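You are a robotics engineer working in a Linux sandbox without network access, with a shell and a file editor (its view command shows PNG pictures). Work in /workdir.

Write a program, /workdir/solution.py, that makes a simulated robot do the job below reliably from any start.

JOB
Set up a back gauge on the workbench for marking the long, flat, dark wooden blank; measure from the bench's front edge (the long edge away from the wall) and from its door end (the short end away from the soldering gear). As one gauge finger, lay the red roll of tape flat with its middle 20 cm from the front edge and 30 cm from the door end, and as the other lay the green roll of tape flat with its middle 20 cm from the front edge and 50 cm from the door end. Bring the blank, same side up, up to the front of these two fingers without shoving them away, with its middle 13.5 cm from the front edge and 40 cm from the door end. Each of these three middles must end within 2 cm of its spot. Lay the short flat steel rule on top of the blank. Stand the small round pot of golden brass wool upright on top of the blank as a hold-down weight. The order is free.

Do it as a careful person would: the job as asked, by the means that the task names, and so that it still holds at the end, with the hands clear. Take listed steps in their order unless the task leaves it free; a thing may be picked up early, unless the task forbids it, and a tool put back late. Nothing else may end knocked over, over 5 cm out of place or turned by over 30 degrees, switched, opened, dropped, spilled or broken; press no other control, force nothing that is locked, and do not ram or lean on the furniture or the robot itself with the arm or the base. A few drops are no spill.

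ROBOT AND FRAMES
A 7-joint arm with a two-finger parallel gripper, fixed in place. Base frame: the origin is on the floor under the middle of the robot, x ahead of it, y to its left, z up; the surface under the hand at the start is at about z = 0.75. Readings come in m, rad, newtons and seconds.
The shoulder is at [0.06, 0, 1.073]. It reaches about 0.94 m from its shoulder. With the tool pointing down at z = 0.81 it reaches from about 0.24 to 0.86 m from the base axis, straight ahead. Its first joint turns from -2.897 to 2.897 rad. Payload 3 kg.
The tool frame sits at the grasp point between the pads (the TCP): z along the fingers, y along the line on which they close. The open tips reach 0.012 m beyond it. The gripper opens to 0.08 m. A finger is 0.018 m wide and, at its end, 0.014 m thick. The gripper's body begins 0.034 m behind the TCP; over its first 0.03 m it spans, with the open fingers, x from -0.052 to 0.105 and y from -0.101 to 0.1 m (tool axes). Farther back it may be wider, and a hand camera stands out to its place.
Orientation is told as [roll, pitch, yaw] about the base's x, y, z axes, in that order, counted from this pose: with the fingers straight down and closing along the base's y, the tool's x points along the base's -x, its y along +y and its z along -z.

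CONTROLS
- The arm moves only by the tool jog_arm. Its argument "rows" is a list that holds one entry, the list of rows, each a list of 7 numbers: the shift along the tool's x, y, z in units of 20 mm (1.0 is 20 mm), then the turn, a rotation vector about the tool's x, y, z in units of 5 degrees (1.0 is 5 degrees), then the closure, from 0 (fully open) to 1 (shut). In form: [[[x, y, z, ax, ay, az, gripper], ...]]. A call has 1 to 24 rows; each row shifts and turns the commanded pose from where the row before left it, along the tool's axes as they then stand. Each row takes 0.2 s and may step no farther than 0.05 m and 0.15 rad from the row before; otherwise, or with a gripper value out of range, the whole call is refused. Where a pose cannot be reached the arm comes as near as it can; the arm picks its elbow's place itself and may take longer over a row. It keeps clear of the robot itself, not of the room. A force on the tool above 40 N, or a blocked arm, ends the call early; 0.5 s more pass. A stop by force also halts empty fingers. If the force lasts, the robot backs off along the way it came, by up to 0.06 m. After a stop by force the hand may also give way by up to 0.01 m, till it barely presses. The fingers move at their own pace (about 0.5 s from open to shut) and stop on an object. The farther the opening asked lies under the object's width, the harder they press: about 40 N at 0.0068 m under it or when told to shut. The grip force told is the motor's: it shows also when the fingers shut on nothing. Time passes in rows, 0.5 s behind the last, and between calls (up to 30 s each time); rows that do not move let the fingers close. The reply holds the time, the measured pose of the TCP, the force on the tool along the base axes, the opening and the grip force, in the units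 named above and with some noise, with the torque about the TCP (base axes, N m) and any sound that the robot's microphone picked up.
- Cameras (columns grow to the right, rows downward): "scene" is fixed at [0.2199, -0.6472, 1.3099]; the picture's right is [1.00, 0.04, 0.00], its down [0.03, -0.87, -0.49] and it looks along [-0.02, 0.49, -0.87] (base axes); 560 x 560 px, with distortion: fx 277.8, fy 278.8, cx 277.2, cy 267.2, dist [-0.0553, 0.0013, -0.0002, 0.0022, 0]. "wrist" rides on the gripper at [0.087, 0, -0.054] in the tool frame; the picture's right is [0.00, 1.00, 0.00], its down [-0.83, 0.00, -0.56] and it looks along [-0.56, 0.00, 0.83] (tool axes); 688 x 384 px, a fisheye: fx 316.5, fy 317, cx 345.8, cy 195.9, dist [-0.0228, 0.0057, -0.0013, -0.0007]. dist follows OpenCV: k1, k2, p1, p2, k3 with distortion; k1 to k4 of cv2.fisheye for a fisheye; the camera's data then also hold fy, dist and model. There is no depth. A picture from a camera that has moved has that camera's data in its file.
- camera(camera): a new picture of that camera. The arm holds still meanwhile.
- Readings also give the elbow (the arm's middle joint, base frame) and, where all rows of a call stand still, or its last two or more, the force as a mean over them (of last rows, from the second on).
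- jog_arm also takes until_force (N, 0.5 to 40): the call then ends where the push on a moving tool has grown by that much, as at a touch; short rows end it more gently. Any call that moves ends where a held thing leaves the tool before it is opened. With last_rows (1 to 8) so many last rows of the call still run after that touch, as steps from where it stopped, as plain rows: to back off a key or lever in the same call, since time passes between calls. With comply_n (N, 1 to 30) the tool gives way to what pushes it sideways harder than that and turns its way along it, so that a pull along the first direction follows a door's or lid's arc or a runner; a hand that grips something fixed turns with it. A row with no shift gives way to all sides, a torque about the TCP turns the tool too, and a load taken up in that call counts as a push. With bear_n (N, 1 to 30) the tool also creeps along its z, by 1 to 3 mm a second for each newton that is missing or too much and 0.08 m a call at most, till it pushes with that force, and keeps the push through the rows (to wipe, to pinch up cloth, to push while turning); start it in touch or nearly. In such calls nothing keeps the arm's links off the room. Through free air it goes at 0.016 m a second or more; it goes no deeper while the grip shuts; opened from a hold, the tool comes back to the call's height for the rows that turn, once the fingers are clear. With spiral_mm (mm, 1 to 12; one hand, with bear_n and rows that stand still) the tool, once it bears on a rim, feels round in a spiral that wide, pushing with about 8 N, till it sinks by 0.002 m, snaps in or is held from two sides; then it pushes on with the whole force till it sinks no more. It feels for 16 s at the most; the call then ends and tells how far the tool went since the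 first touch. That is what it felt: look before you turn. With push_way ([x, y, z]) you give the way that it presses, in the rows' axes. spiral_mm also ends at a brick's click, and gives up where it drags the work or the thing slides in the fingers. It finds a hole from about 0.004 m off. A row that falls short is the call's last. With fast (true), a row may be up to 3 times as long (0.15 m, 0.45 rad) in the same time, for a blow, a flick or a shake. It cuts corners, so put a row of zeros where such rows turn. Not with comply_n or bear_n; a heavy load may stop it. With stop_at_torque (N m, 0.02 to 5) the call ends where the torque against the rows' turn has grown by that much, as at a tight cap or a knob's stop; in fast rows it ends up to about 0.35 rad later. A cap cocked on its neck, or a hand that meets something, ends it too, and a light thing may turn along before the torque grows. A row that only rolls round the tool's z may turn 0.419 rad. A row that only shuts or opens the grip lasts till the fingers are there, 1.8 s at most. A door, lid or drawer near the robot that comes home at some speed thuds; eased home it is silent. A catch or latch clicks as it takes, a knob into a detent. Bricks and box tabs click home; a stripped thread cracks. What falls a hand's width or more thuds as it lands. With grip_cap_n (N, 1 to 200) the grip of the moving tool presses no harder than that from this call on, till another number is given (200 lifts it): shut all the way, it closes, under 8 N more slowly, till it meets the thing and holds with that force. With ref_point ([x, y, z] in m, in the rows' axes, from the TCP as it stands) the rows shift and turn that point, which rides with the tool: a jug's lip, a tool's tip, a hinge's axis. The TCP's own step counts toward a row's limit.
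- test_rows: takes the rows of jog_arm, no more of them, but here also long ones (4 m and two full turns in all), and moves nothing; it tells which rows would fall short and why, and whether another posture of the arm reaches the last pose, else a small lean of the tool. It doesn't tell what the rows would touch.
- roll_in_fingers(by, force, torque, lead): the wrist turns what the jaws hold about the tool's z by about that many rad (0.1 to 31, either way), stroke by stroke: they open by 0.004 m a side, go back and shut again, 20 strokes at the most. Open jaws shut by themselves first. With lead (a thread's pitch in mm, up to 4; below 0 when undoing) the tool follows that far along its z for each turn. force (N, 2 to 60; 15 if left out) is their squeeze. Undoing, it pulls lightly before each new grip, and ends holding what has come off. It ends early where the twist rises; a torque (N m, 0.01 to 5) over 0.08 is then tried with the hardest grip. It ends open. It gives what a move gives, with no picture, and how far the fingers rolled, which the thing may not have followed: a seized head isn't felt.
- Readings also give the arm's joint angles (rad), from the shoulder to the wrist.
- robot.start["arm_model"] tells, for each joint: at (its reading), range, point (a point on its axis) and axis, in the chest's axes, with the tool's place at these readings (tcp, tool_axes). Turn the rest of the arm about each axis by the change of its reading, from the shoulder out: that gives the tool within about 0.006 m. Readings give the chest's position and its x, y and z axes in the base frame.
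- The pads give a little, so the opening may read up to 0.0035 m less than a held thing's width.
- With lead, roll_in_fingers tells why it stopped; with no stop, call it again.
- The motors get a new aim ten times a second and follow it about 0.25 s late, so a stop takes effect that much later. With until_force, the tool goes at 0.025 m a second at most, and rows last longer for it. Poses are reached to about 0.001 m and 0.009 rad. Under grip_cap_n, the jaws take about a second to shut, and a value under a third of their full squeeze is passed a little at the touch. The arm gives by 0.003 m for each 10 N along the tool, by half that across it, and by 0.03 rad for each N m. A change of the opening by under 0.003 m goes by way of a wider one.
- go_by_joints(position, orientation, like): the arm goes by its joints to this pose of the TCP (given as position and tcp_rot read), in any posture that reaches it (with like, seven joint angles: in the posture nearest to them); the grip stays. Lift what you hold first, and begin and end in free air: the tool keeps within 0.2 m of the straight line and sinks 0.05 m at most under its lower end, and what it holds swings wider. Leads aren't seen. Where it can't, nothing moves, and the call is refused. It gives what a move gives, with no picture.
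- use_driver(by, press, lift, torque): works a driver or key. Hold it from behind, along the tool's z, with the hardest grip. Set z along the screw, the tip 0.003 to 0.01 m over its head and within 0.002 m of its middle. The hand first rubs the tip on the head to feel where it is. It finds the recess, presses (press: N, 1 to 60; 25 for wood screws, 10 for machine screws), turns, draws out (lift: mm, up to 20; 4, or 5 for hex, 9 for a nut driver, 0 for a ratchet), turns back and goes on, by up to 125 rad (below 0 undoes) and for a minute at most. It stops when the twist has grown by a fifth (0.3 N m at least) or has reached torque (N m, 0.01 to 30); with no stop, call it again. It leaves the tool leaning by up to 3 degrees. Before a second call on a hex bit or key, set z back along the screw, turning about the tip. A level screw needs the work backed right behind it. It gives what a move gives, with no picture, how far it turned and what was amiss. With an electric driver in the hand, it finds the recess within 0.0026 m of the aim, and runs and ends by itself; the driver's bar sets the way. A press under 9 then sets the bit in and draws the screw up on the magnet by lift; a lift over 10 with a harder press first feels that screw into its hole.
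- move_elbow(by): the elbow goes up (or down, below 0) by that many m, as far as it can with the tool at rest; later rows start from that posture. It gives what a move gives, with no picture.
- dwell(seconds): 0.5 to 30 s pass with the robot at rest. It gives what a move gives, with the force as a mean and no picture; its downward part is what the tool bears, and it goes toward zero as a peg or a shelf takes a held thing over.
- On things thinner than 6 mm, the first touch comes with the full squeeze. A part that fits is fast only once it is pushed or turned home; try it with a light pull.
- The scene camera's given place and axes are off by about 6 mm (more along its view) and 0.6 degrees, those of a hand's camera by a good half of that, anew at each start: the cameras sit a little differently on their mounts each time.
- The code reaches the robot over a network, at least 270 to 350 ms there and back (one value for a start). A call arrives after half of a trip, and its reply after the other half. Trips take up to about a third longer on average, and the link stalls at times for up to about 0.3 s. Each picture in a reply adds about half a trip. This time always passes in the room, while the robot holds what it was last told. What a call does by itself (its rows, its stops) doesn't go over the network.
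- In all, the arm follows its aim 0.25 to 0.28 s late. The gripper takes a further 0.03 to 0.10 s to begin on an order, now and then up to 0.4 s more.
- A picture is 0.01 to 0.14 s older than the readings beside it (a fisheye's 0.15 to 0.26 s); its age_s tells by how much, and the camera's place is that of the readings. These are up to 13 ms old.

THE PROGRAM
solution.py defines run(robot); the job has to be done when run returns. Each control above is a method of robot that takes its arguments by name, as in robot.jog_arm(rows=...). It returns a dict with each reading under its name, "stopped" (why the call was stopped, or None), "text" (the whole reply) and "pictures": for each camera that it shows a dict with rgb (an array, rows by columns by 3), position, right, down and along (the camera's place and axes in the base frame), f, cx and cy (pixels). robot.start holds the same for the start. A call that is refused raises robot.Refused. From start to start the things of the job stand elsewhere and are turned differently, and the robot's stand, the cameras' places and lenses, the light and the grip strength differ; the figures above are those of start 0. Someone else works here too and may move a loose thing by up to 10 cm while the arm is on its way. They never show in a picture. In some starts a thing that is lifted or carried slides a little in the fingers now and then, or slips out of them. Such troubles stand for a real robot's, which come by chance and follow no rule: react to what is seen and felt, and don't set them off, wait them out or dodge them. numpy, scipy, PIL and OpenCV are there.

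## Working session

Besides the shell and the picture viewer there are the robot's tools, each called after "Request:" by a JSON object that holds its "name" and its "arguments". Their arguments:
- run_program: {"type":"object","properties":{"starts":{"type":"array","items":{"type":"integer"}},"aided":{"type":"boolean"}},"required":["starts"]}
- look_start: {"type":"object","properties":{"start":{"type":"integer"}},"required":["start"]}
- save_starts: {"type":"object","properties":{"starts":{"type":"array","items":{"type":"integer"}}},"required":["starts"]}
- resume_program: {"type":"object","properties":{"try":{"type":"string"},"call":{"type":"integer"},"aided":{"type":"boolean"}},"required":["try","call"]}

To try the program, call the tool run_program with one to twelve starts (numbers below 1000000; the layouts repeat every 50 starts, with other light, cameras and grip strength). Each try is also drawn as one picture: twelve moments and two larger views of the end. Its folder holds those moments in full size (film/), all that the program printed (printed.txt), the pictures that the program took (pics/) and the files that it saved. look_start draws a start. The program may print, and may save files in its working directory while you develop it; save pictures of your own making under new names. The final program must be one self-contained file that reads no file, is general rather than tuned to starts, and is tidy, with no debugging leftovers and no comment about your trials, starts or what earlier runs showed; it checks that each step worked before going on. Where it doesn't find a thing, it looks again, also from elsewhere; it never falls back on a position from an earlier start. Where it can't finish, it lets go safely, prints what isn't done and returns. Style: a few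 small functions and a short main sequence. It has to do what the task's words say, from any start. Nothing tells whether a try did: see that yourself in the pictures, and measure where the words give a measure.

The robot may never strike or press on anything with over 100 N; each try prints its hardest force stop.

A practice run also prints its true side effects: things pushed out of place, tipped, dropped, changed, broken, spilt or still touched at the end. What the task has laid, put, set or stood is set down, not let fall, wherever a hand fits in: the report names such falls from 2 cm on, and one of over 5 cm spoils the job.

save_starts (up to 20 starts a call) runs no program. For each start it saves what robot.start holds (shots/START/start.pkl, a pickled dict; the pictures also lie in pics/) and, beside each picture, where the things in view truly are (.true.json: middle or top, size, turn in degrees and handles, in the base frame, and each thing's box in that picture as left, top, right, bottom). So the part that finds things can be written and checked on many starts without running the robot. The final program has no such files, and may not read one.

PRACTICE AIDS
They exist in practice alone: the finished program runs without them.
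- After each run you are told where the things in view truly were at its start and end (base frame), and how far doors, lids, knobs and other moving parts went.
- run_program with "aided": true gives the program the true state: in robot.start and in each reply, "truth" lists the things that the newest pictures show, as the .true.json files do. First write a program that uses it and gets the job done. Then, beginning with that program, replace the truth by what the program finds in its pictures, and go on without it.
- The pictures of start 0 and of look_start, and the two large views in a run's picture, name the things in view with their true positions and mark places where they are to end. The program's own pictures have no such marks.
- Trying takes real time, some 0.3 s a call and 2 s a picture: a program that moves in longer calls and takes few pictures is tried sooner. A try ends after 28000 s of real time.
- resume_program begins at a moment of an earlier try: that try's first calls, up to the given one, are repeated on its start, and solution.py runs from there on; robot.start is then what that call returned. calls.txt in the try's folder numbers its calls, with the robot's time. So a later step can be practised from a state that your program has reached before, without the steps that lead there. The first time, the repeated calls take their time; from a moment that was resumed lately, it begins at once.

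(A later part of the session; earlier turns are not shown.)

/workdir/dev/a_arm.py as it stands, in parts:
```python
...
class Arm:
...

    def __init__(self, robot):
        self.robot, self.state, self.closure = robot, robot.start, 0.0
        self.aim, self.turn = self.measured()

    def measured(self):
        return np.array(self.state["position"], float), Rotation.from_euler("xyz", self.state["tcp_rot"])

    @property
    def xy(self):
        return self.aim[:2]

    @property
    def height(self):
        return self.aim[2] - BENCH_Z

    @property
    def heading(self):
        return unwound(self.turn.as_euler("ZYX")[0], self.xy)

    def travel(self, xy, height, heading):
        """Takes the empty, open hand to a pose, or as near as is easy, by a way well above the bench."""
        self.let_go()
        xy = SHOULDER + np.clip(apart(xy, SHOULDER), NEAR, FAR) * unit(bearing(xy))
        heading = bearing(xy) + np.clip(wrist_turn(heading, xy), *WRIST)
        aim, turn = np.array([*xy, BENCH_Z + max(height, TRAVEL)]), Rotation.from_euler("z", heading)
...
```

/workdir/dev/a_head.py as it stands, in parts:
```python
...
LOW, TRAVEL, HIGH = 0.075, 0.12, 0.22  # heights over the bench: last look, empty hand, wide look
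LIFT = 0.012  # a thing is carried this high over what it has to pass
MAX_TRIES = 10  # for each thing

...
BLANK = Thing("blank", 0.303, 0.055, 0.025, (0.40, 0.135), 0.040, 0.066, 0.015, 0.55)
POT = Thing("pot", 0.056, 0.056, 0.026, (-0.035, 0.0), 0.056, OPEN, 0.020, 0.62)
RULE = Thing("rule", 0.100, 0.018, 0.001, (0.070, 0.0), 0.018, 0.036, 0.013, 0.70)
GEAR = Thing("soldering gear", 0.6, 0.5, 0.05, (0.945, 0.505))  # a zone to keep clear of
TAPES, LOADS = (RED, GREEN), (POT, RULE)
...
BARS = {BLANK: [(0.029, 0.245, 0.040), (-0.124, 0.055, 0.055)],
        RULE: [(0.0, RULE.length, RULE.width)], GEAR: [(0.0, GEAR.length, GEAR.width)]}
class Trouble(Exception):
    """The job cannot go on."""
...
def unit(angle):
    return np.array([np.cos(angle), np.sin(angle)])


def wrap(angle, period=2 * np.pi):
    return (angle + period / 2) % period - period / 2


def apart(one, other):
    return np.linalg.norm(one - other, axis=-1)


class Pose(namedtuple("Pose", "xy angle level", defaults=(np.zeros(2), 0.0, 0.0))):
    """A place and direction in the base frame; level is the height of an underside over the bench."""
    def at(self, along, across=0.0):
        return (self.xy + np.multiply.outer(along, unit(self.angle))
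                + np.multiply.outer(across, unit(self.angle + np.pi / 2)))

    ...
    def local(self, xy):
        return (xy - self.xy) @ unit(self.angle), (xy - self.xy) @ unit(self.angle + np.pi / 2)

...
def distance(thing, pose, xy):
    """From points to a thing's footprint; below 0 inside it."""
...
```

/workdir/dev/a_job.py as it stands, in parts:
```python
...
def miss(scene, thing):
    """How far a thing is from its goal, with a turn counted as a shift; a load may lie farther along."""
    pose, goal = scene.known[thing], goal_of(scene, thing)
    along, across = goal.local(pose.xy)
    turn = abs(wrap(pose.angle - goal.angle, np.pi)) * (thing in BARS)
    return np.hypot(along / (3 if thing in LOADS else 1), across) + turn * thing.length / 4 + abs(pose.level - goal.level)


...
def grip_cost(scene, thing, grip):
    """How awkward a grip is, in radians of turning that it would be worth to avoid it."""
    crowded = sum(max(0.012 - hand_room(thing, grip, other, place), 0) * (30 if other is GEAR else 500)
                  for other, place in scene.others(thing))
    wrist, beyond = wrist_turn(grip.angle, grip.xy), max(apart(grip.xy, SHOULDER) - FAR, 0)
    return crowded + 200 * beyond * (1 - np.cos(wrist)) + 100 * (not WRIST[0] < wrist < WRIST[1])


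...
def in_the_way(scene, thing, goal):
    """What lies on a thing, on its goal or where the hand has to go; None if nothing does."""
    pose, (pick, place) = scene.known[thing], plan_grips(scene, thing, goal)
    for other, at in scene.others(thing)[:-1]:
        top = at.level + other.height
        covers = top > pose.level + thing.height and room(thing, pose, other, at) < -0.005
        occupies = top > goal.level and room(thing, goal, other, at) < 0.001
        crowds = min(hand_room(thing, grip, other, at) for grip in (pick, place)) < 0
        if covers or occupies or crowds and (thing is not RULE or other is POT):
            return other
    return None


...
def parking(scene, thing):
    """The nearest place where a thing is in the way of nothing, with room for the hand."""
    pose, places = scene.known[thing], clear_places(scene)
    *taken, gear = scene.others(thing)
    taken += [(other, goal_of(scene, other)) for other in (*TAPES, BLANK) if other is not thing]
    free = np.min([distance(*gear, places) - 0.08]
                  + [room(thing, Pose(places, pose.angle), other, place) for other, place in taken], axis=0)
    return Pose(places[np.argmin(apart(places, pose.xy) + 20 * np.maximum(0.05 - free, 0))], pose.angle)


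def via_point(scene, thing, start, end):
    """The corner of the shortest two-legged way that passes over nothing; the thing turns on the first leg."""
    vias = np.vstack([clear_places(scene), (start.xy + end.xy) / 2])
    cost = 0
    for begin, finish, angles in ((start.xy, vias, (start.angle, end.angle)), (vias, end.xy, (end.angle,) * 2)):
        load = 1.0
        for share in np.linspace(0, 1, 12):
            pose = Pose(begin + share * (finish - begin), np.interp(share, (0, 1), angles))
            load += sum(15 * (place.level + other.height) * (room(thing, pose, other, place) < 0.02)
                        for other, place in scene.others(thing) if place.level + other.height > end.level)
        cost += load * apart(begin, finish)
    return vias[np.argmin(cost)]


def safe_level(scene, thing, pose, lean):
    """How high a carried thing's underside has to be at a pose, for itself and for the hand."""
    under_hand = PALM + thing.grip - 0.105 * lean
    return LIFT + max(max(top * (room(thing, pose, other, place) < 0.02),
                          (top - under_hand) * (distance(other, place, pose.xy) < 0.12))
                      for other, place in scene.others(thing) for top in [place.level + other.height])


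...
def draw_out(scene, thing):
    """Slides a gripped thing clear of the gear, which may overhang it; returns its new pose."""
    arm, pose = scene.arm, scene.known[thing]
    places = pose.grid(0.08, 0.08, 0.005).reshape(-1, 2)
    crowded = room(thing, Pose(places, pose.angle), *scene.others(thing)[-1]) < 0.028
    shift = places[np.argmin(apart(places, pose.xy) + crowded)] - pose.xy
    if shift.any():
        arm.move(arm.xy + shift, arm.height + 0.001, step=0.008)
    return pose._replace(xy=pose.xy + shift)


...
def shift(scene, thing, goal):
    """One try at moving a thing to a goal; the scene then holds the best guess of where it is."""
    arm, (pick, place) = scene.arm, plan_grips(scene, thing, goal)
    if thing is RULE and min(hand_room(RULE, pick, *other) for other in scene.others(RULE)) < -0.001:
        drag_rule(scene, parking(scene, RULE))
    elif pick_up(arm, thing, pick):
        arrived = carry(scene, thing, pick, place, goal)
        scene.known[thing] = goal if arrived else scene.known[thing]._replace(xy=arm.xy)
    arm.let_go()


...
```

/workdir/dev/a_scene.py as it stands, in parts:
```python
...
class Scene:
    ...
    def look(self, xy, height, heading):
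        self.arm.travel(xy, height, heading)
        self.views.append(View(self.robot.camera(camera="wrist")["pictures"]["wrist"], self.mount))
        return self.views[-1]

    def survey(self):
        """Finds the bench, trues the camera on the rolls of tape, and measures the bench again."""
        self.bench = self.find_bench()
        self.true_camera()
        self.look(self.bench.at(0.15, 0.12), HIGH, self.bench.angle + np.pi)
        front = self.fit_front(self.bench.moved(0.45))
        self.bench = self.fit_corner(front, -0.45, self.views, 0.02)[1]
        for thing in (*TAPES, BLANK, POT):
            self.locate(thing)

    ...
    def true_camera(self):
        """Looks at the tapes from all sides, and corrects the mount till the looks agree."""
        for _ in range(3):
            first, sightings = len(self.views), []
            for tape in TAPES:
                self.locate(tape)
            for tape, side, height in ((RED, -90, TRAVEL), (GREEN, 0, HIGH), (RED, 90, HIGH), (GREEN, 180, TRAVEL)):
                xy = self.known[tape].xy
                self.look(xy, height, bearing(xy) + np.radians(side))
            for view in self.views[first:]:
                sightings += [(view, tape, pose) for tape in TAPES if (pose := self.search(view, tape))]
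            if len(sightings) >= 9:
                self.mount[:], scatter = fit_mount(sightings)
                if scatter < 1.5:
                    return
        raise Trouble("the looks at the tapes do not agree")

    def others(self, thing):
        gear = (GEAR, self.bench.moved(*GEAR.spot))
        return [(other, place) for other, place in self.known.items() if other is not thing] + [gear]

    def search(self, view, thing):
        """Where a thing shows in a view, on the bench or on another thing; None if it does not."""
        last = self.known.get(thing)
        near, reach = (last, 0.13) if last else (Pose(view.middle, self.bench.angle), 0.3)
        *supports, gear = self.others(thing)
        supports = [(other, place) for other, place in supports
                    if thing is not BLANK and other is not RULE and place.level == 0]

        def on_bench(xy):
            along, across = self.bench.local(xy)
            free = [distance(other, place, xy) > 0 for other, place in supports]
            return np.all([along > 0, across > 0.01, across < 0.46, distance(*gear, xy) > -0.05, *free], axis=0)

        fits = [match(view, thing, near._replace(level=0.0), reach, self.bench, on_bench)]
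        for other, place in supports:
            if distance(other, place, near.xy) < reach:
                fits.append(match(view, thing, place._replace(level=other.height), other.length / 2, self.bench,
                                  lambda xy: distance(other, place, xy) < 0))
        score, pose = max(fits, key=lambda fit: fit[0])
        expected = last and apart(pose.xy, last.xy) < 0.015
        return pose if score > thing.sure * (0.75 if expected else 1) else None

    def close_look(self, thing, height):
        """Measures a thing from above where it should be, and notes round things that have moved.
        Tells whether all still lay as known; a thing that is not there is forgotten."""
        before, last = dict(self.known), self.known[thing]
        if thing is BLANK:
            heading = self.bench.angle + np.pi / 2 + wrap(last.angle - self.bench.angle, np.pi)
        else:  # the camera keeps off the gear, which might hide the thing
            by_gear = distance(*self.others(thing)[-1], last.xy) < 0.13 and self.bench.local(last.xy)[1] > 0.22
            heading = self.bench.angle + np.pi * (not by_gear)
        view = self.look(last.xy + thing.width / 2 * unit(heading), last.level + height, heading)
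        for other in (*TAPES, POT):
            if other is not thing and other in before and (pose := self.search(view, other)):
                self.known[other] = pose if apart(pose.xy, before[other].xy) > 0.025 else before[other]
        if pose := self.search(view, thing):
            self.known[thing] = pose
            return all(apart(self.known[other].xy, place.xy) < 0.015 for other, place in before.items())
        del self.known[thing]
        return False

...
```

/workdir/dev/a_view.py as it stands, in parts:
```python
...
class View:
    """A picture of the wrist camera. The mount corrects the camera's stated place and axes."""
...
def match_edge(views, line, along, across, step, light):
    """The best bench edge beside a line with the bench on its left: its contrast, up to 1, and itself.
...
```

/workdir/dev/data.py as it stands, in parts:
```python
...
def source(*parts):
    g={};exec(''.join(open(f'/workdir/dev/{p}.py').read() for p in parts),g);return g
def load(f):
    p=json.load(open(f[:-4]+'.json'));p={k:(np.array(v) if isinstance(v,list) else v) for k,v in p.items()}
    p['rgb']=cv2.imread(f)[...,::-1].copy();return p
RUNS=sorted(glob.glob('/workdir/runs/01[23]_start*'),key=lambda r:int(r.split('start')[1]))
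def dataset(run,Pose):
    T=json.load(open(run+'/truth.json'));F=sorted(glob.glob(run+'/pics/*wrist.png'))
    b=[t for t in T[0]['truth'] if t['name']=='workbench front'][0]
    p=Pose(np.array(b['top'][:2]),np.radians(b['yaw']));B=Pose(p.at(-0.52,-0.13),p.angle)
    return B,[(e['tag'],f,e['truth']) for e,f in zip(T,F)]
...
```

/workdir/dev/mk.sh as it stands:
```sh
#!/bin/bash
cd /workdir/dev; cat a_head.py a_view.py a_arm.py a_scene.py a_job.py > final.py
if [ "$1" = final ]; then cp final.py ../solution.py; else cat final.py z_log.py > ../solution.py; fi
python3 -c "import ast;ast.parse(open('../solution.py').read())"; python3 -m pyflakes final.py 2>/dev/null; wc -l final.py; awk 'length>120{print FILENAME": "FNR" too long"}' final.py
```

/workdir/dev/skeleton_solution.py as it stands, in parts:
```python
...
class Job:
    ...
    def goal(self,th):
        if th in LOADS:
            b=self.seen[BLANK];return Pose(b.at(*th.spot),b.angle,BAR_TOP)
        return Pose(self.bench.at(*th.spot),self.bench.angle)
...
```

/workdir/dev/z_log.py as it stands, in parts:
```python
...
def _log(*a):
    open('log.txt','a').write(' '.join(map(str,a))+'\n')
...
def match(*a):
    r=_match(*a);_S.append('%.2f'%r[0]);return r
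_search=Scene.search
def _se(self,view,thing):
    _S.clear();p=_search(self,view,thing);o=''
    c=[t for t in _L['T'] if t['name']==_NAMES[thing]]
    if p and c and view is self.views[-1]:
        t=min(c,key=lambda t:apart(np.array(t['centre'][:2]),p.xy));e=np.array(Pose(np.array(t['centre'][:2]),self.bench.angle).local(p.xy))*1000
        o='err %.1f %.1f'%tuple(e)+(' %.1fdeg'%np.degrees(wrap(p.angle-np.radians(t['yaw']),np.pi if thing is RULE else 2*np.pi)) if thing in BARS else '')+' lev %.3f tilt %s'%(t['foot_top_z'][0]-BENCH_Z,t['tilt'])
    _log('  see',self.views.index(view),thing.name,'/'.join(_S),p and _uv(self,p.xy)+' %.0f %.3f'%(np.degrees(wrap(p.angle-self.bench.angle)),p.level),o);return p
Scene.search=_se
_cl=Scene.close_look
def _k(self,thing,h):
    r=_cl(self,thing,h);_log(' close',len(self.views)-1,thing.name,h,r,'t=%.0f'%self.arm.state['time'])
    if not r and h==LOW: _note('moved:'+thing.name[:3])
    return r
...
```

View /workdir/runs/018_start0/film.png

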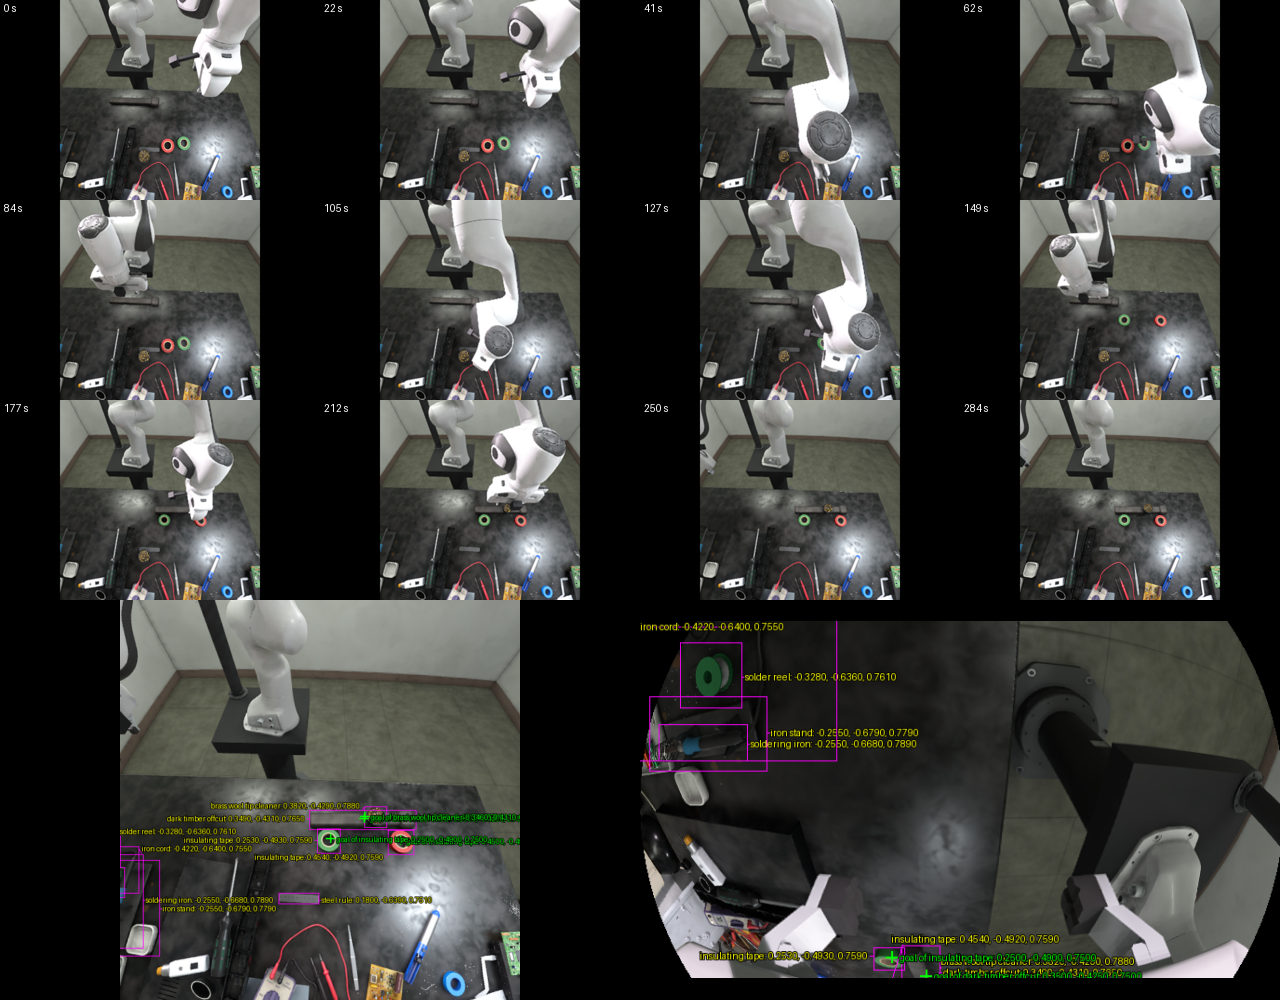

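```bash
cd /workdir/dev; python3 - <<'E'
s=open('a_scene.py').read()
a=s.index('    def search(')
s=s[:a]+'''    def search(self, view, thing):
        """The best match for a thing in a view, on the bench or on another thing: how sure
        it is (1 and more counts as seen), and its pose."""
        last = self.known.get(thing)
        near, reach = (last, 0.13) if last else (Pose(view.middle, self.bench.angle), 0.3)
        supports = [(other, place) for other, place in self.others(thing)
                    if thing is not BLANK and other is not RULE and place.level == 0]

        def on_bench(xy):
            along, across = self.bench.local(xy)
            free = [distance(other, place, xy) > 0 for other, place in supports]
            return np.all([along > 0, across > 0.01, across < 0.46, distance(*self.gear, xy) > -0.05, *free], axis=0)

        fits = [match(view, thing, near._replace(level=0.0), reach, self.bench, on_bench)]
        for other, place in supports:
            if distance(other, place, near.xy) < reach:
                fits.append(match(view, thing, place._replace(level=other.height), other.length / 2, self.bench,
                                  lambda xy: distance(other, place, xy) < 0))
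        score, pose = max(fits, key=lambda fit: fit[0])
        return score / thing.sure, pose

    def close_look(self, thing, height, trusted=True):
        """Measures a thing from above where it should be, and notes round things that have moved.
        Tells whether all still lay as known; a thing that is not there is forgotten."""
        before, last = dict(self.known), self.known[thing]
        if thing is BLANK:  # from the side, to have both ends in sight
            heading = self.bench.angle + np.pi / 2 + wrap(last.angle - self.bench.angle, np.pi)
        else:  # the camera keeps off the gear, which might hide the thing
            by_gear = distance(*self.gear, last.xy) < 0.13 and self.bench.local(last.xy)[1] > 0.22
            heading = self.bench.angle + np.pi * (not by_gear)
        view = self.look(last.xy + thing.width / 2 * unit(heading), last.level + height, heading)
        for other in {*TAPES, POT} & before.keys() - {thing}:
            sure, pose = self.search(view, other)
            if sure > 1 and apart(pose.xy, before[other].xy) > 0.025:
                self.known[other] = pose
        sure, self.known[thing] = self.search(view, thing)
        moved = {other for other, place in before.items() if apart(self.known[other].xy, place.xy) > 0.015}
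        if sure < (FAINT if trusted and thing not in moved else 1):
            del self.known[thing]
        return thing in self.known and not moved

    def locate(self, thing):
        """Measures a thing from close by; where it has gone, looks for it from all over the bench."""
        lookouts = [(self.bench.at(along, across), HIGH, self.bench.angle + turn)
                    for turn, across in ((np.pi, 0.2), (np.pi / 2, 0.25), (np.pi / 2, 0.05), (0.0, 0.2))
                    for along in (0.6, 0.85, 0.35, 1.05)]
        for lookout in [None, *lookouts]:
            if lookout:
                self.known.pop(thing, None)
                sure, lead = self.search(self.look(*lookout), thing)
                if sure > FAINT:
                    self.known[thing] = lead
            for _ in range(3):
                if thing in self.known and self.close_look(thing, TRAVEL + 0.05 * (thing is BLANK), not lookout):
                    return
        raise Trouble(f"the {thing.name} was not found")


'''
s=s.replace('''    def others(self, thing):
        gear = (GEAR, self.bench.moved(*GEAR.spot))
        return [(other, place) for other, place in self.known.items() if other is not thing] + [gear]
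''','''    @property
    def gear(self):
        return GEAR, self.bench.moved(*GEAR.spot)

    def others(self, thing):
        return [(other, place) for other, place in self.known.items() if other is not thing]

    def obstacles(self, thing):
        return [*self.others(thing), self.gear]
''')
s=s.replace('''            first, sightings = len(self.views), []
''','''            first = len(self.views)
''').replace('''            for view in self.views[first:]:
                sightings += [(view, tape, pose) for tape in TAPES if (pose := self.search(view, tape))]
''','''            fits = [(view, tape, *self.search(view, tape)) for view in self.views[first:] for tape in TAPES]
            sightings = [(view, tape, pose) for view, tape, sure, pose in fits if sure > 1]
''').replace("for thing in (*TAPES, BLANK, POT):","for thing in (BLANK, POT, *TAPES[::-1]):")
open('a_scene.py','w').write(s)
s=open('a_job.py').read()
s=s.replace('''                  for other, place in scene.others(thing))
    wrist''','''                  for other, place in scene.obstacles(thing))
    wrist''').replace("scene.others(thing)[:-1]","scene.others(thing)").replace('''    *taken, gear = scene.others(thing)
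    taken += [(other''','''    taken = scene.others(thing) + [(other''').replace("distance(*gear, places)","distance(*scene.gear, places)").replace("for other, place in scene.others(thing) if place.level","for other, place in scene.obstacles(thing) if place.level").replace("for other, place in scene.others(thing) for top","for other, place in scene.obstacles(thing) for top").replace("*scene.others(thing)[-1]","*scene.gear").replace("for other in scene.others(RULE)","for other in scene.obstacles(RULE)")
s=s.replace('''    turn = abs(wrap(pose.angle - goal.angle, np.pi)) * (thing in BARS)
    return np.hypot(along / (3 if thing in LOADS else 1), across) + turn * thing.length / 4 + abs(pose.level - goal.level)''','''    slew = abs(wrap(pose.angle - goal.angle, np.pi)) * (thing in BARS) * thing.length / 4
    return np.hypot(along / (3 if thing in LOADS else 1), across) + slew + abs(pose.level - goal.level)''')
open('a_job.py','w').write(s)
s=open('a_head.py').read()
s=s.replace("0.013, 0.70)","0.013, 0.66)").replace("MAX_TRIES = 10","FAINT = 0.75  # this share of a sure match is worth a closer look, or confirms what is expected\nMAX_TRIES = 10")
open('a_head.py','w').write(s)
s=open('z_log.py').read()
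s=s.replace("_S.clear();p=_search(self,view,thing);o=''","_S.clear();r=_search(self,view,thing);o='';p=r[1] if r[0]>FAINT else None\n    if not p and thing not in BARS: return r").replace("p.level),o);return p","p.level),o);return r").replace("def _k(self,thing,h):\n    r=_cl(self,thing,h);_log(' close',len(self.views)-1,thing.name,h,r","def _k(self,thing,h,*a):\n    r=_cl(self,thing,h,*a);_log(' close',len(self.views)-1,thing.name,round(h,3),r")
open('z_log.py','w').write(s)
E
./mk.sh
cat > t11.py <<'E'
from data import *
G=source('a_head','a_view');globals().update(G)
for r in RUNS:
    B,D=dataset(r,Pose);o=[]
    for tag,f,T in D:
        if tag not in('end','corner'): continue
        v=View(load(f),np.zeros(6));u=B.local(v.middle)[0]-0.1
        c,e=match_edge([v],B.moved(u,0.12,-np.pi/2),0.08,0.2,0.002,0.15);o.append('%.2f:%.2f@%.3f'%(u,c,B.local(e.xy)[0]))
    print(r[-8:],*o)
E
python3 t11.py
```

```text
792 final.py
2_start0 0.63:0.09@0.824 0.33:0.09@0.483 0.01:0.56@0.005
3_start1 0.58:0.14@0.636 0.28:0.08@0.461 0.02:0.50@-0.002
3_start2 0.53:0.10@0.713 0.23:0.09@0.409 0.02:0.49@-0.001
3_start3 0.58:0.18@0.717 0.28:0.13@0.455 0.02:0.55@0.001
3_start6 -0.02:0.57@-0.002 0.02:0.57@-0.001
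2_start8 0.58:0.17@0.745 0.28:0.11@0.443 0.02:0.51@-0.004
_start20 0.58:0.09@0.711 0.28:0.09@0.452 0.02:0.53@0.005
_start21 0.58:0.09@0.708 0.28:0.08@0.460 0.02:0.50@0.001
_start22 0.58:0.08@0.725 0.28:0.11@0.457 0.01:0.51@0.006
_start23 0.63:0.08@0.705 0.33:0.10@0.510 0.02:0.51@-0.004
_start24 0.63:0.08@0.752 0.33:0.10@0.478 0.01:0.50@-0.003
_start25 0.58:0.18@0.709 0.28:0.16@0.449 0.02:0.57@0.001
```

Request:
{"name": "run_program", "arguments": {"starts": [0,8,22], "aided": true}}

```text
start 0: the program ran to its end; ended at 282 s after 155 calls; force stops 0; side effects: none; picture: runs/019_start0/film.png
truly, at the start (base frame, m): insulating tape middle [0.27, -0.62, 0.759], turned -180.0 degrees; workbench front top [0.23, -0.42, 0.75], turned -180.0 degrees; insulating tape middle [0.351, -0.607, 0.759], turned -174.0 degrees; dark timber offcut middle [0.069, -0.385, 0.765], turned -180.0 degrees; steel rule middle [0.18, -0.64, 0.751], turned 180.0 degrees; brass wool tip cleaner middle [0.159, -0.669, 0.764], turned -101.0 degrees; desoldering pump middle [0.475, -0.723, 0.759], turned -125.0 degrees; pump release button middle [0.464, -0.739, 0.771], slid to -0.0 (shut 0.0, open 0.002); pump plunger middle [0.451, -0.758, 0.763], slid to 0.034 (shut 0.0, open 0.036)
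truly, at the end (base frame, m): insulating tape middle [0.454, -0.493, 0.759], turned -180.0 degrees; workbench front top [0.23, -0.42, 0.75], turned -180.0 degrees; insulating tape middle [0.252, -0.494, 0.759], turned -174.0 degrees; dark timber offcut middle [0.35, -0.432, 0.765], turned -178.0 degrees; steel rule middle [0.28, -0.433, 0.776], turned 2.0 degrees; brass wool tip cleaner middle [0.383, -0.431, 0.788], turned -84.0 degrees; tweezers leg middle [0.31, -0.764, 0.755], turned to -0.0 degrees (shut 0.0, open 4.0); steel tweezers middle [0.308, -0.753, 0.751], turned 97.0 degrees; desoldering pump middle [0.475, -0.723, 0.759], turned -125.0 degrees; pump release button middle [0.464, -0.739, 0.771], slid to -0.0 (shut 0.0, open 0.002); player front panel middle [0.072, -0.722, 0.789], turned -95.0 degrees; red lead plug middle [0.142, -0.777, 0.789], turned 157.0 degrees; black lead plug middle [0.158, -0.784, 0.789], turned 157.0 degrees; pump plunger middle [0.451, -0.758, 0.763], slid to 0.034 (shut 0.0, open 0.036); blown fuse middle [0.37, -0.788, 0.756], turned -104.0 degrees; red test probe middle [0.254, -0.796, 0.755], turned 115.0 degrees
truly, parts that move: pump release button slides from 0 (shut) to 2 (open) mm: -0 at the start, -0 to -0 on the way, -0 at the end; pump plunger slides from 0 (shut) to 36 (open) mm: 34 at the start, 34 to 34 on the way, 34 at the end; tweezers leg turns from 0 (shut) to 4 (open) degrees: -0 at the start, -0 to -0 on the way, -0 at the end; meter dial turns from 0 (shut) to 180 (open) degrees: 90 at the start, 90 to 90 on the way, 90 at the end; narrow ribbon cable turns from -12 (shut) to 80 (open) degrees: 2 at the start, 2 to 2 on the way, 2 at the end
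end t=282 pics=42 cpu=13  bench[-2.9, 2.3] red gre bla pot rul

start 8: the program ran to its end; ended at 681 s after 352 calls; force stops 0; side effects: none; picture: runs/019_start8/film.png
truly, at the start (base frame, m): insulating tape middle [0.3, 0.623, 0.759], turned -88.0 degrees; workbench front top [0.205, 0.46, 0.75], turned -45.0 degrees; insulating tape middle [0.247, 0.7, 0.759], turned -45.0 degrees; dark timber offcut middle [0.248, 0.383, 0.765], turned -45.0 degrees; steel rule middle [0.361, 0.533, 0.751], turned 45.0 degrees; brass wool tip cleaner middle [0.408, 0.563, 0.764], turned 51.0 degrees; soldering iron middle [0.723, 0.292, 0.789], turned 45.0 degrees; solder reel middle [0.752, 0.218, 0.761], turned 45.0 degrees; iron stand middle [0.731, 0.3, 0.779], turned -45.0 degrees; player top cover middle [0.606, 0.507, 0.765], turned -50.0 degrees; cleaning dish middle [0.73, 0.402, 0.76], turned -45.0 degrees; large cross screwdriver middle [0.529, 0.495, 0.795], turned -133.0 degrees; iron cord middle [0.822, 0.155, 0.755]; player front panel middle [0.53, 0.562, 0.789], turned 40.0 degrees; white vape middle [0.662, 0.518, 0.791], turned -31.0 degrees
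truly, at the end (base frame, m): insulating tape middle [0.105, 0.666, 0.759], turned -77.0 degrees; workbench front top [0.205, 0.46, 0.75], turned -45.0 degrees; insulating tape middle [0.244, 0.526, 0.759], turned -45.0 degrees; dark timber offcut middle [0.133, 0.55, 0.765], turned -43.0 degrees; steel rule middle [0.334, 0.597, 0.751], turned 58.0 degrees; brass wool tip cleaner middle [0.109, 0.572, 0.788], turned 32.0 degrees; black lead plug middle [0.513, 0.666, 0.789], turned -68.0 degrees; red lead plug middle [0.519, 0.65, 0.789], turned -68.0 degrees; player front panel middle [0.53, 0.562, 0.789], turned 40.0 degrees; tweezers leg middle [0.392, 0.76, 0.755], turned to -0.0 degrees (shut 0.0, open 4.0); steel tweezers middle [0.385, 0.751, 0.751], turned -128.0 degrees; meter dial middle [0.553, 0.683, 0.796], turned to 90.0 degrees (shut 0.0, open 180.0); large cross screwdriver middle [0.529, 0.495, 0.795], turned -133.0 degrees; red test lead middle [0.474, 0.75, 0.763]; red test probe middle [0.453, 0.743, 0.755], turned -110.0 degrees; black test probe middle [0.471, 0.734, 0.755], turned -110.0 degrees
truly, parts that move: tweezers leg turns from 0 (shut) to 4 (open) degrees: -0 at the start, -0 to -0 on the way, -0 at the end; pump release button slides from 0 (shut) to 2 (open) mm: -0 at the start, -0 to -0 on the way, -0 at the end; pump plunger slides from 0 (shut) to 36 (open) mm: 34 at the start, 34 to 34 on the way, 34 at the end; meter dial turns from 0 (shut) to 180 (open) degrees: 90 at the start, 90 to 90 on the way, 90 at the end; narrow ribbon cable turns from -12 (shut) to 80 (open) degrees: 2 at the start, 2 to 2 on the way, 2 at the end; wide ribbon cable turns from -12 (shut) to 80 (open) degrees: -0 at the start, -0 to -0 on the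 way, -0 at the end; station power switch turns from -12 (shut) to 12 (open) degrees: -12 at the start, -12 to -12 on the way, -12 at the end; temperature dial turns from -125 (shut) to 125 (open) degrees: -125 at the start, -125 to -125 on the way, -125 at the end
Stopped: the rule could not be put in place. Not done: rule
end t=681 pics=117 cpu=58  bench[1.1, 4.3] moved:red red gre bla STOPPED bla pot LOST pot drag rul LOST moved:rul moved:rul moved:rul moved:rul moved:rul moved:rul moved:rul moved:rul

start 22: the program ran to its end; ended at 430 s after 228 calls; force stops 0; side effects: none; picture: runs/019_start22/film.png
truly, at the start (base frame, m): insulating tape middle [0.335, 0.653, 0.759], turned -152.0 degrees; workbench front top [0.205, 0.46, 0.75], turned -45.0 degrees; insulating tape middle [0.283, 0.731, 0.759], turned -142.0 degrees; dark timber offcut middle [0.176, 0.343, 0.765], turned -45.0 degrees; steel rule middle [0.396, 0.58, 0.751], turned -45.0 degrees; brass wool tip cleaner middle [0.414, 0.575, 0.764], turned -128.0 degrees
truly, at the end (base frame, m): insulating tape middle [0.101, 0.667, 0.759], turned -150.0 degrees; workbench front top [0.205, 0.46, 0.75], turned -45.0 degrees; insulating tape middle [0.242, 0.525, 0.759], turned -142.0 degrees; dark timber offcut middle [0.128, 0.552, 0.765], turned -44.0 degrees; steel rule middle [0.08, 0.599, 0.779], turned -46.0 degrees; brass wool tip cleaner middle [0.156, 0.522, 0.788], turned -111.0 degrees; desoldering pump middle [0.246, 0.848, 0.759], turned 10.0 degrees; pump release button middle [0.265, 0.851, 0.771], slid to -0.0 (shut 0.0, open 0.002); pump plunger middle [0.287, 0.855, 0.763], slid to 0.034 (shut 0.0, open 0.036); tweezers leg middle [0.392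, 0.759, 0.755], turned to -0.0 degrees (shut 0.0, open 4.0); steel tweezers middle [0.385, 0.751, 0.751], turned -128.0 degrees; blown fuse middle [0.367, 0.819, 0.756], turned 31.0 degrees; blue thread tape middle [0.266, 0.943, 0.756], turned -45.0 degrees; switcher chip middle [0.388, 0.84, 0.756], turned 31.0 degrees
truly, parts that move: tweezers leg turns from 0 (shut) to 4 (open) degrees: -0 at the start, -0 to -0 on the way, -0 at the end; meter dial turns from 0 (shut) to 180 (open) degrees: 90 at the start, 90 to 90 on the way, 90 at the end; pump plunger slides from 0 (shut) to 36 (open) mm: 34 at the start, 34 to 34 on the way, 34 at the end; pump release button slides from 0 (shut) to 2 (open) mm: -0 at the start, -0 to -0 on the way, -0 at the end; narrow ribbon cable turns from -12 (shut) to 80 (open) degrees: 2 at the start, 2 to 2 on the way, 2 at the end
end t=430 pics=57 cpu=20  bench[0.7, 2.7] red gre bla pot LOST pot rul LOST drag rul LOST rul
```

```bash
cd /workdir/runs/019_start8; grep -n -v "see.*tape" log.txt | sed -n '/PICK blank/,$p' | cut -c1-130 | head -90; echo ======; cd ../019_start22; grep -v "see.*tape" log.txt | sed -n '/PICK blank/,$p' | cut -c1-130
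```

```text
66:PICK blank True (0.590 0.100) hd -179 h 0.0153 gap 0.0401 t=158
67: via (0.502 0.107)
68:   short stopped in row 3: the force on the tool changed by as much as was aske [] h 0.0292
69:CARRY blank False (0.384 0.120) goal (0.400 0.139) hd -178 h 0.0292 gap 0.0398 stopped in row 3: the force on the tool changed 
70:   short stopped in row 2: the force on the tool changed by as much as was aske [] h 0.0295
73:  see 31 blank 0.74 (0.421 0.120) 2 0.000 err 0.6 -0.7 -0.4deg lev 0.000 tilt 0
74: close 31 blank 0.17 False t=173
77:  see 32 blank 0.79 (0.421 0.120) 2 0.000 err 0.1 -0.9 0.1deg lev 0.000 tilt 0
78: close 32 blank 0.17 True t=176
79:REVIEW blank 0.0282 False
80:  see 33 blank 0.78 (0.419 0.119) 2 0.000 err -1.5 -1.7 -0.4deg lev 0.000 tilt 0
81: close 33 blank 0.075 True t=179
82:PICK blank True (0.403 0.118) hd -178 h 0.0154 gap 0.0398 t=191
83: via (0.409 0.116)
84:CARRY blank True (0.385 0.138) goal (0.400 0.139) hd -178 h 0.0271 gap 0.0396 None t=196
85:   short stopped in row 3: the force on the tool changed by as much as was aske [] h 0.0270
88:  see 34 blank 0.75 (0.405 0.138) 2 0.000 err 0.6 -0.7 -0.4deg lev 0.000 tilt 0
89: close 34 blank 0.17 True t=205
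90:REVIEW blank 0.0056 True
91:  see 35 pot 0.93 (0.588 0.343) 0 0.000 err -1.4 1.6 lev 0.000 tilt 2
92: close 35 pot 0.075 True t=211
93:PICK pot True (0.588 0.343) hd 0 h 0.0195 gap 0.0550 t=218
94: via (0.479 0.240)
95:   short stopped in row 8: the held thing left the tool; the commanded pose is  [] h 0.0497
96:CARRY pot False (0.512 0.272) goal (0.370 0.137) hd 17 h 0.0497 gap 0.0000 stopped in row 8: the held thing left the tool; the 
99:  see 36 blank 0.78 (0.404 0.138) 2 0.000 err 0.3 -0.6 0.1deg lev 0.000 tilt 0
100: close 36 blank 0.17 True t=227
101:REVIEW blank 0.0047 True
103: close 37 pot 0.12 False t=232
104:  see 38 pot 0.98/0.00/-0.00/0.01 (0.569 0.309) 0 0.000 err 3.6 -1.6 lev 0.000 tilt 2
105:  see 39 pot 0.95/-0.00 (0.564 0.311) 0 0.000 err -1.2 0.5 lev 0.000 tilt 2
106: close 39 pot 0.12 True t=240
107:REVIEW pot 0.2055 False
108:  see 40 pot 0.93/-0.00 (0.563 0.312) 0 0.000 err -2.6 1.1 lev 0.000 tilt 2
109: close 40 pot 0.075 True t=243
110:PICK pot True (0.563 0.312) hd 15 h 0.0194 gap 0.0553 t=250
111: via (0.466 0.224)
112:CARRY pot True (0.369 0.137) goal (0.370 0.136) hd 17 h 0.0571 gap 0.0553 None t=257
113:   short stopped in row 9: the force on the tool changed by as much as was aske [] h 0.0438
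116:  see 41 pot 0.47/-0.00/-0.00/0.97 (0.374 0.136) 2 0.025 err 2.7 -1.3 lev 0.025 tilt 0
117:  see 41 blank 0.66 (0.405 0.138) 2 0.000 err 0.3 -0.3 -0.4deg lev 0.000 tilt 0
118: close 41 blank 0.17 True t=267
119:REVIEW blank 0.0053 True
121:  see 42 pot 0.29/-0.00/0.00/0.97 (0.375 0.136) 2 0.025 err 3.5 -0.7 lev 0.025 tilt 0
122: close 42 pot 0.12 True t=272
123:REVIEW pot 0.0021 True
124:  see 43 rule 0.78/0.29/0.52/0.50 (0.583 0.275) 85 0.000 err 0.7 0.9 -0.4deg lev 0.000 tilt 0
125:  see 44 rule 0.81/0.20/0.38 (0.582 0.274) 86 0.000 err -0.0 -0.4 0.1deg lev 0.000 tilt 0
126: close 44 rule 0.12 True t=282
127:  see 45 rule 0.85/0.22/0.33 (0.582 0.275) 87 0.000 err 0.2 0.1 0.6deg lev 0.000 tilt 0
128: close 45 rule 0.075 True t=286
129:   short stopped in row 18: the force on the tool changed by as much as was ask [] h 0.0146
130: via (0.510 0.340)
131:DRAG (0.510 0.340) (0.510 0.340)
134:  see 46 pot 0.41/0.00/-0.00/0.98 (0.374 0.135) 2 0.025 err 2.7 -1.5 lev 0.025 tilt 0
135:  see 46 blank 0.67 (0.404 0.137) 2 0.000 err 0.3 -0.9 0.1deg lev 0.000 tilt 0
136: close 46 blank 0.17 True t=310
137:REVIEW blank 0.0048 True
139:  see 47 rule 0.86/0.25 (0.518 0.331) 87 0.000 err 0.7 -0.3 0.1deg lev 0.000 tilt 0
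140: close 47 rule 0.12 True t=315
141:REVIEW rule 0.2522 False
143:  see 48 rule 0.81/0.26 (0.517 0.331) 88 0.000 err 0.2 0.2 0.6deg lev 0.000 tilt 0
144: close 48 rule 0.075 True t=322
145:   short stopped in row 18: the force on the tool changed by as much as was ask [] h 0.0135
146:PICK rule True (0.517 0.332) hd 88 h 0.0131 gap 0.0173 t=338
147: via (0.496 0.236)
148:   short stopped in row 9: the held thing left the tool; the commanded pose is  [] h 0.0231
149:CARRY rule False (0.508 0.288) goal (0.474 0.140) hd -178 h 0.0231 gap 0.0129 stopped in row 9: the held thing left the tool; 
152:  see 49 pot 0.41/-0.00/-0.00/0.97 (0.374 0.135) 2 0.025 err 2.1 -1.7 lev 0.025 tilt 0
153:  see 49 blank 0.66 (0.404 0.138) 2 0.000 err 0.1 -0.8 -0.4deg lev 0.000 tilt 0
154: close 49 blank 0.17 True t=347
155:REVIEW blank 0.0052 True
157:  see 50 rule 0.85/0.30/0.48 (0.514 0.314) 102 0.000 err 0.5 0.4 -0.9deg lev 0.000 tilt 0
158: close 50 rule 0.12 False t=351
160:  see 51 rule 0.58/0.24 (0.515 0.314) 103 0.000 err 1.2 0.2 -0.4deg lev 0.000 tilt 0
161: close 51 rule 0.12 True t=354
162:REVIEW rule 0.2334 False
164:  see 52 rule 0.35/0.22 None 
165: close 52 rule 0.075 False t=357
168:  see 53 pot 0.43/-0.00/-0.00/0.97 (0.374 0.136) 2 0.025 err 2.8 -1.4 lev 0.025 tilt 0
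169:  see 53 blank 0.67 (0.405 0.138) 2 0.000 err 0.5 -0.6 0.1deg lev 0.000 tilt 0
170: close 53 blank 0.17 True t=362
171:REVIEW blank 0.0048 True
172:  see 54 rule 0.72/0.25/0.52/0.52 (0.514 0.316) 103 0.000 err 0.9 2.4 0.1deg lev 0.000 tilt 0
174:  see 55 rule 0.69/0.28 (0.515 0.314) 103 0.000 err 1.3 0.3 -0.4deg lev 0.000 tilt 0
175: close 55 rule 0.12 True t=370
176:REVIEW rule 0.2325 False
178:  see 56 rule 0.42/0.22 None 
179: close 56 rule 0.075 False t=374
182:  see 57 pot 0.42/-0.00/-0.00/0.97 (0.374 0.136) 2 0.025 err 2.8 -1.3 lev 0.025 tilt 0
======
PICK blank True (0.566 0.024) hd -180 h 0.0150 gap 0.0400 t=160
 via (0.491 0.069)
CARRY blank True (0.385 0.139) goal (0.400 0.139) hd -178 h 0.0268 gap 0.0400 None t=167
   short stopped in row 9: the force on the tool changed by as much as was aske [] h 0.0151
  see 29 blank 0.72 (0.401 0.137) -179 0.000 err 1.0 -1.2 179.1deg lev 0.000 tilt 0
 close 29 blank 0.17 True t=178
REVIEW blank 0.0053 True
  see 30 pot 0.89 (0.582 0.360) 0 0.000 err -3.0 1.7 lev 0.000 tilt 2
 close 30 pot 0.075 True t=184
PICK pot True (0.582 0.360) hd 0 h 0.0196 gap 0.0550 t=191
 via (0.509 0.249)
   short stopped in row 3: the held thing left the tool; the commanded pose is  [] h 0.0402
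CARRY pot False (0.581 0.360) goal (0.436 0.138) hd 16 h 0.0402 gap 0.0000 stopped in row 3: the held thing left the tool; the com
  see 31 blank 0.75 (0.402 0.137) -180 0.000 err 1.6 -1.4 178.6deg lev 0.000 tilt 0
 close 31 blank 0.17 True t=200
REVIEW blank 0.0053 True
  see 32 pot 0.89 (0.584 0.364) 0 0.000 err -2.7 0.4 lev 0.000 tilt 2
 close 32 pot 0.12 True t=204
REVIEW pot 0.2569 False
  see 33 pot 0.90 (0.583 0.364) 0 0.000 err -4.0 1.0 lev 0.000 tilt 2
 close 33 pot 0.075 True t=207
PICK pot True (0.583 0.364) hd 0 h 0.0197 gap 0.0554 t=216
 via (0.510 0.251)
CARRY pot True (0.437 0.137) goal (0.437 0.137) hd 15 h 0.0565 gap 0.0554 None t=223
   short stopped in row 8: the force on the tool changed by as much as was aske [] h 0.0443
  see 34 pot 0.32/0.00/-0.00/0.82 (0.438 0.135) -180 0.025 err -3.4 -3.0 lev 0.025 tilt 0
  see 34 blank 0.65 (0.402 0.137) -179 0.000 err 1.3 -1.4 179.1deg lev 0.000 tilt 0
 close 34 blank 0.17 True t=234
REVIEW blank 0.0057 True
  see 35 pot 0.29/-0.00/0.00/0.94 (0.443 0.136) -179 0.025 err 1.7 -1.5 lev 0.025 tilt 0
 close 35 pot 0.12 True t=238
REVIEW pot 0.0027 True
  see 36 rule 0.79/0.42/0.49/0.51 (0.570 0.354) 0 0.000 err 0.3 -0.5 0.1deg lev 0.000 tilt 0
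  see 37 rule 0.91 (0.570 0.354) 1 0.000 err 0.3 -0.5 0.6deg lev 0.000 tilt 0
 close 37 rule 0.12 True t=249
  see 38 rule 0.90 (0.569 0.354) 0 0.000 err -0.3 -0.5 0.1deg lev 0.000 tilt 0
 close 38 rule 0.075 True t=252
   short stopped in row 18: the force on the tool changed by as much as was ask [] h 0.0133
PICK rule True (0.570 0.354) hd 0 h 0.0128 gap 0.0171 t=267
 via (0.390 0.220)
   short stopped in row 7: the held thing left the tool; the commanded pose is  [] h 0.0403
CARRY rule False (0.536 0.332) goal (0.332 0.137) hd -179 h 0.0403 gap 0.0151 stopped in row 7: the held thing left the tool; the 
  see 39 pot 0.30/-0.00/-0.00/0.82 (0.438 0.134) -179 0.025 err -3.4 -3.1 lev 0.025 tilt 0
  see 39 blank 0.65 (0.401 0.137) -180 0.000 err 1.0 -1.3 178.6deg lev 0.000 tilt 0
 close 39 blank 0.17 True t=277
REVIEW blank 0.0048 True
  see 40 rule 0.86/0.29 (0.542 0.337) 25 0.000 err 0.0 -1.1 -0.4deg lev 0.000 tilt 0
 close 40 rule 0.12 True t=281
REVIEW rule 0.2472 False
  see 41 rule 0.87/0.26 (0.542 0.337) 25 0.000 err 0.1 -0.4 0.1deg lev 0.000 tilt 0
 close 41 rule 0.075 True t=284
   short stopped in row 17: the force on the tool changed by as much as was ask [] h 0.0144
 via (0.510 0.340)
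DRAG (0.510 0.340) (0.510 0.340)
  see 42 pot 0.30/0.00/0.00/0.82 (0.438 0.134) -180 0.025 err -3.3 -3.3 lev 0.025 tilt 0
  see 42 blank 0.65 (0.402 0.137) -179 0.000 err 1.3 -1.4 179.1deg lev 0.000 tilt 0
 close 42 blank 0.17 True t=317
REVIEW blank 0.0057 True
  see 43 rule 0.67/0.28 (0.515 0.339) 25 0.000 err 0.3 -0.8 -0.4deg lev 0.000 tilt 0
 close 43 rule 0.12 True t=322
REVIEW rule 0.2462 False
  see 44 rule 0.84/0.32 (0.515 0.340) 25 0.000 err 0.1 -0.2 -0.9deg lev 0.000 tilt 0
 close 44 rule 0.075 True t=329
   short stopped in row 19: the force on the tool changed by as much as was ask [] h 0.0132
PICK rule True (0.515 0.340) hd -156 h 0.0128 gap 0.0173 t=350
 via (0.410 0.240)
   short stopped in row 8: the held thing left the tool; the commanded pose is  [] h 0.0421
CARRY rule False (0.437 0.268) goal (0.332 0.137) hd -179 h 0.0421 gap 0.0130 stopped in row 8: the held thing left the tool; the 
  see 45 pot 0.29/-0.00/-0.00/0.82 (0.438 0.134) -179 0.025 err -3.1 -3.4 lev 0.025 tilt 0
  see 45 blank 0.65 (0.402 0.137) -180 0.000 err 1.4 -1.6 178.6deg lev 0.000 tilt 0
 close 45 blank 0.17 True t=360
REVIEW blank 0.0052 True
  see 46 pot 0.73/0.00/0.00/0.93 (0.445 0.144) -180 0.025 err 3.4 6.9 lev 0.025 tilt 0
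  see 46 rule 0.72/0.22/0.31/0.42 (0.493 0.320) -162 0.000 err -0.6 -0.4 -0.4deg lev 0.000 tilt 0
 close 46 rule 0.12 False t=365
  see 47 pot 0.90/0.00/0.00/0.86 (0.424 0.113) -179 0.000 err -17.4 -24.2 lev 0.025 tilt 0
  see 47 rule 0.67/0.32 (0.493 0.320) -162 0.000 err -0.3 -0.4 0.1deg lev 0.000 tilt 0
 close 47 rule 0.12 False t=367
  see 48 pot 0.90/0.00/0.00/0.86 (0.424 0.113) -179 0.000 err -17.5 -24.2 lev 0.025 tilt 0
  see 48 rule 0.69/0.27 (0.494 0.320) -162 0.000 err -0.2 -0.3 -0.4deg lev 0.000 tilt 0
 close 48 rule 0.12 True t=369
REVIEW rule 0.2236 False
  see 49 rule 0.68/0.23 (0.494 0.320) -162 0.000 err -0.1 -0.6 0.1deg lev 0.000 tilt 0
 close 49 rule 0.075 True t=373
   short stopped in row 18: the force on the tool changed by as much as was ask [] h 0.0132
PICK rule True (0.493 0.320) hd -162 h 0.0128 gap 0.0172 t=387
 via (0.330 0.140)
CARRY rule True (0.332 0.137) goal (0.332 0.137) hd -180 h 0.0514 gap 0.0172 None t=393
   short stopped in row 8: the force on the tool changed by as much as was aske [] h 0.0398
  see 50 pot 0.31/-0.00/-0.00/0.82 (0.438 0.134) -180 0.025 err -3.4 -3.3 lev 0.025 tilt 0
  see 50 blank 0.59 (0.401 0.137) -179 0.000 err 1.2 -1.5 179.1deg lev 0.000 tilt 0
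 close 50 blank 0.17 False t=405
  see 51 pot 0.29/-0.00/0.00/0.80 (0.438 0.134) -179 0.025 err -3.0 -3.3 lev 0.025 tilt 0
  see 51 blank 0.59 (0.402 0.137) -180 0.000 err 1.6 -1.5 178.6deg lev 0.000 tilt 0
 close 51 blank 0.17 True t=407
REVIEW blank 0.0053 True
  see 52 rule 0.49/0.36/0.80 (0.331 0.137) 180 0.025 err -2.4 -0.2 0.1deg lev 0.025 tilt 3
 close 52 rule 0.12 True t=411
REVIEW rule 0.0006 True
 close 53 red tape 0.12 True t=414
REVIEW red tape 0.0005 True
  see 54 pot 0.45/-0.00/0.00/0.90 (0.449 0.140) -180 0.025 err 7.5 2.3 lev 0.025 tilt 0
 close 54 green tape 0.12 True t=417
REVIEW green tape 0.0009 True
  see 55 pot 0.30/-0.00/-0.00/0.80 (0.438 0.134) -180 0.025 err -3.2 -3.2 lev 0.025 tilt 0
  see 55 blank 0.60 (0.402 0.137) -179 0.000 err 1.4 -1.4 179.1deg lev 0.000 tilt 0
 close 55 blank 0.17 True t=421
REVIEW blank 0.0058 True
  see 56 pot 0.23/-0.00/0.00/0.93 (0.443 0.136) -179 0.025 err 1.4 -1.4 lev 0.025 tilt 0
 close 56 pot 0.12 True t=425
REVIEW pot 0.0025 True
  see 57 rule 0.50/0.34/0.75 (0.331 0.137) -180 0.025 err -2.4 -0.2 0.6deg lev 0.025 tilt 3
 close 57 rule 0.12 True t=427
REVIEW rule 0.0010 True
```

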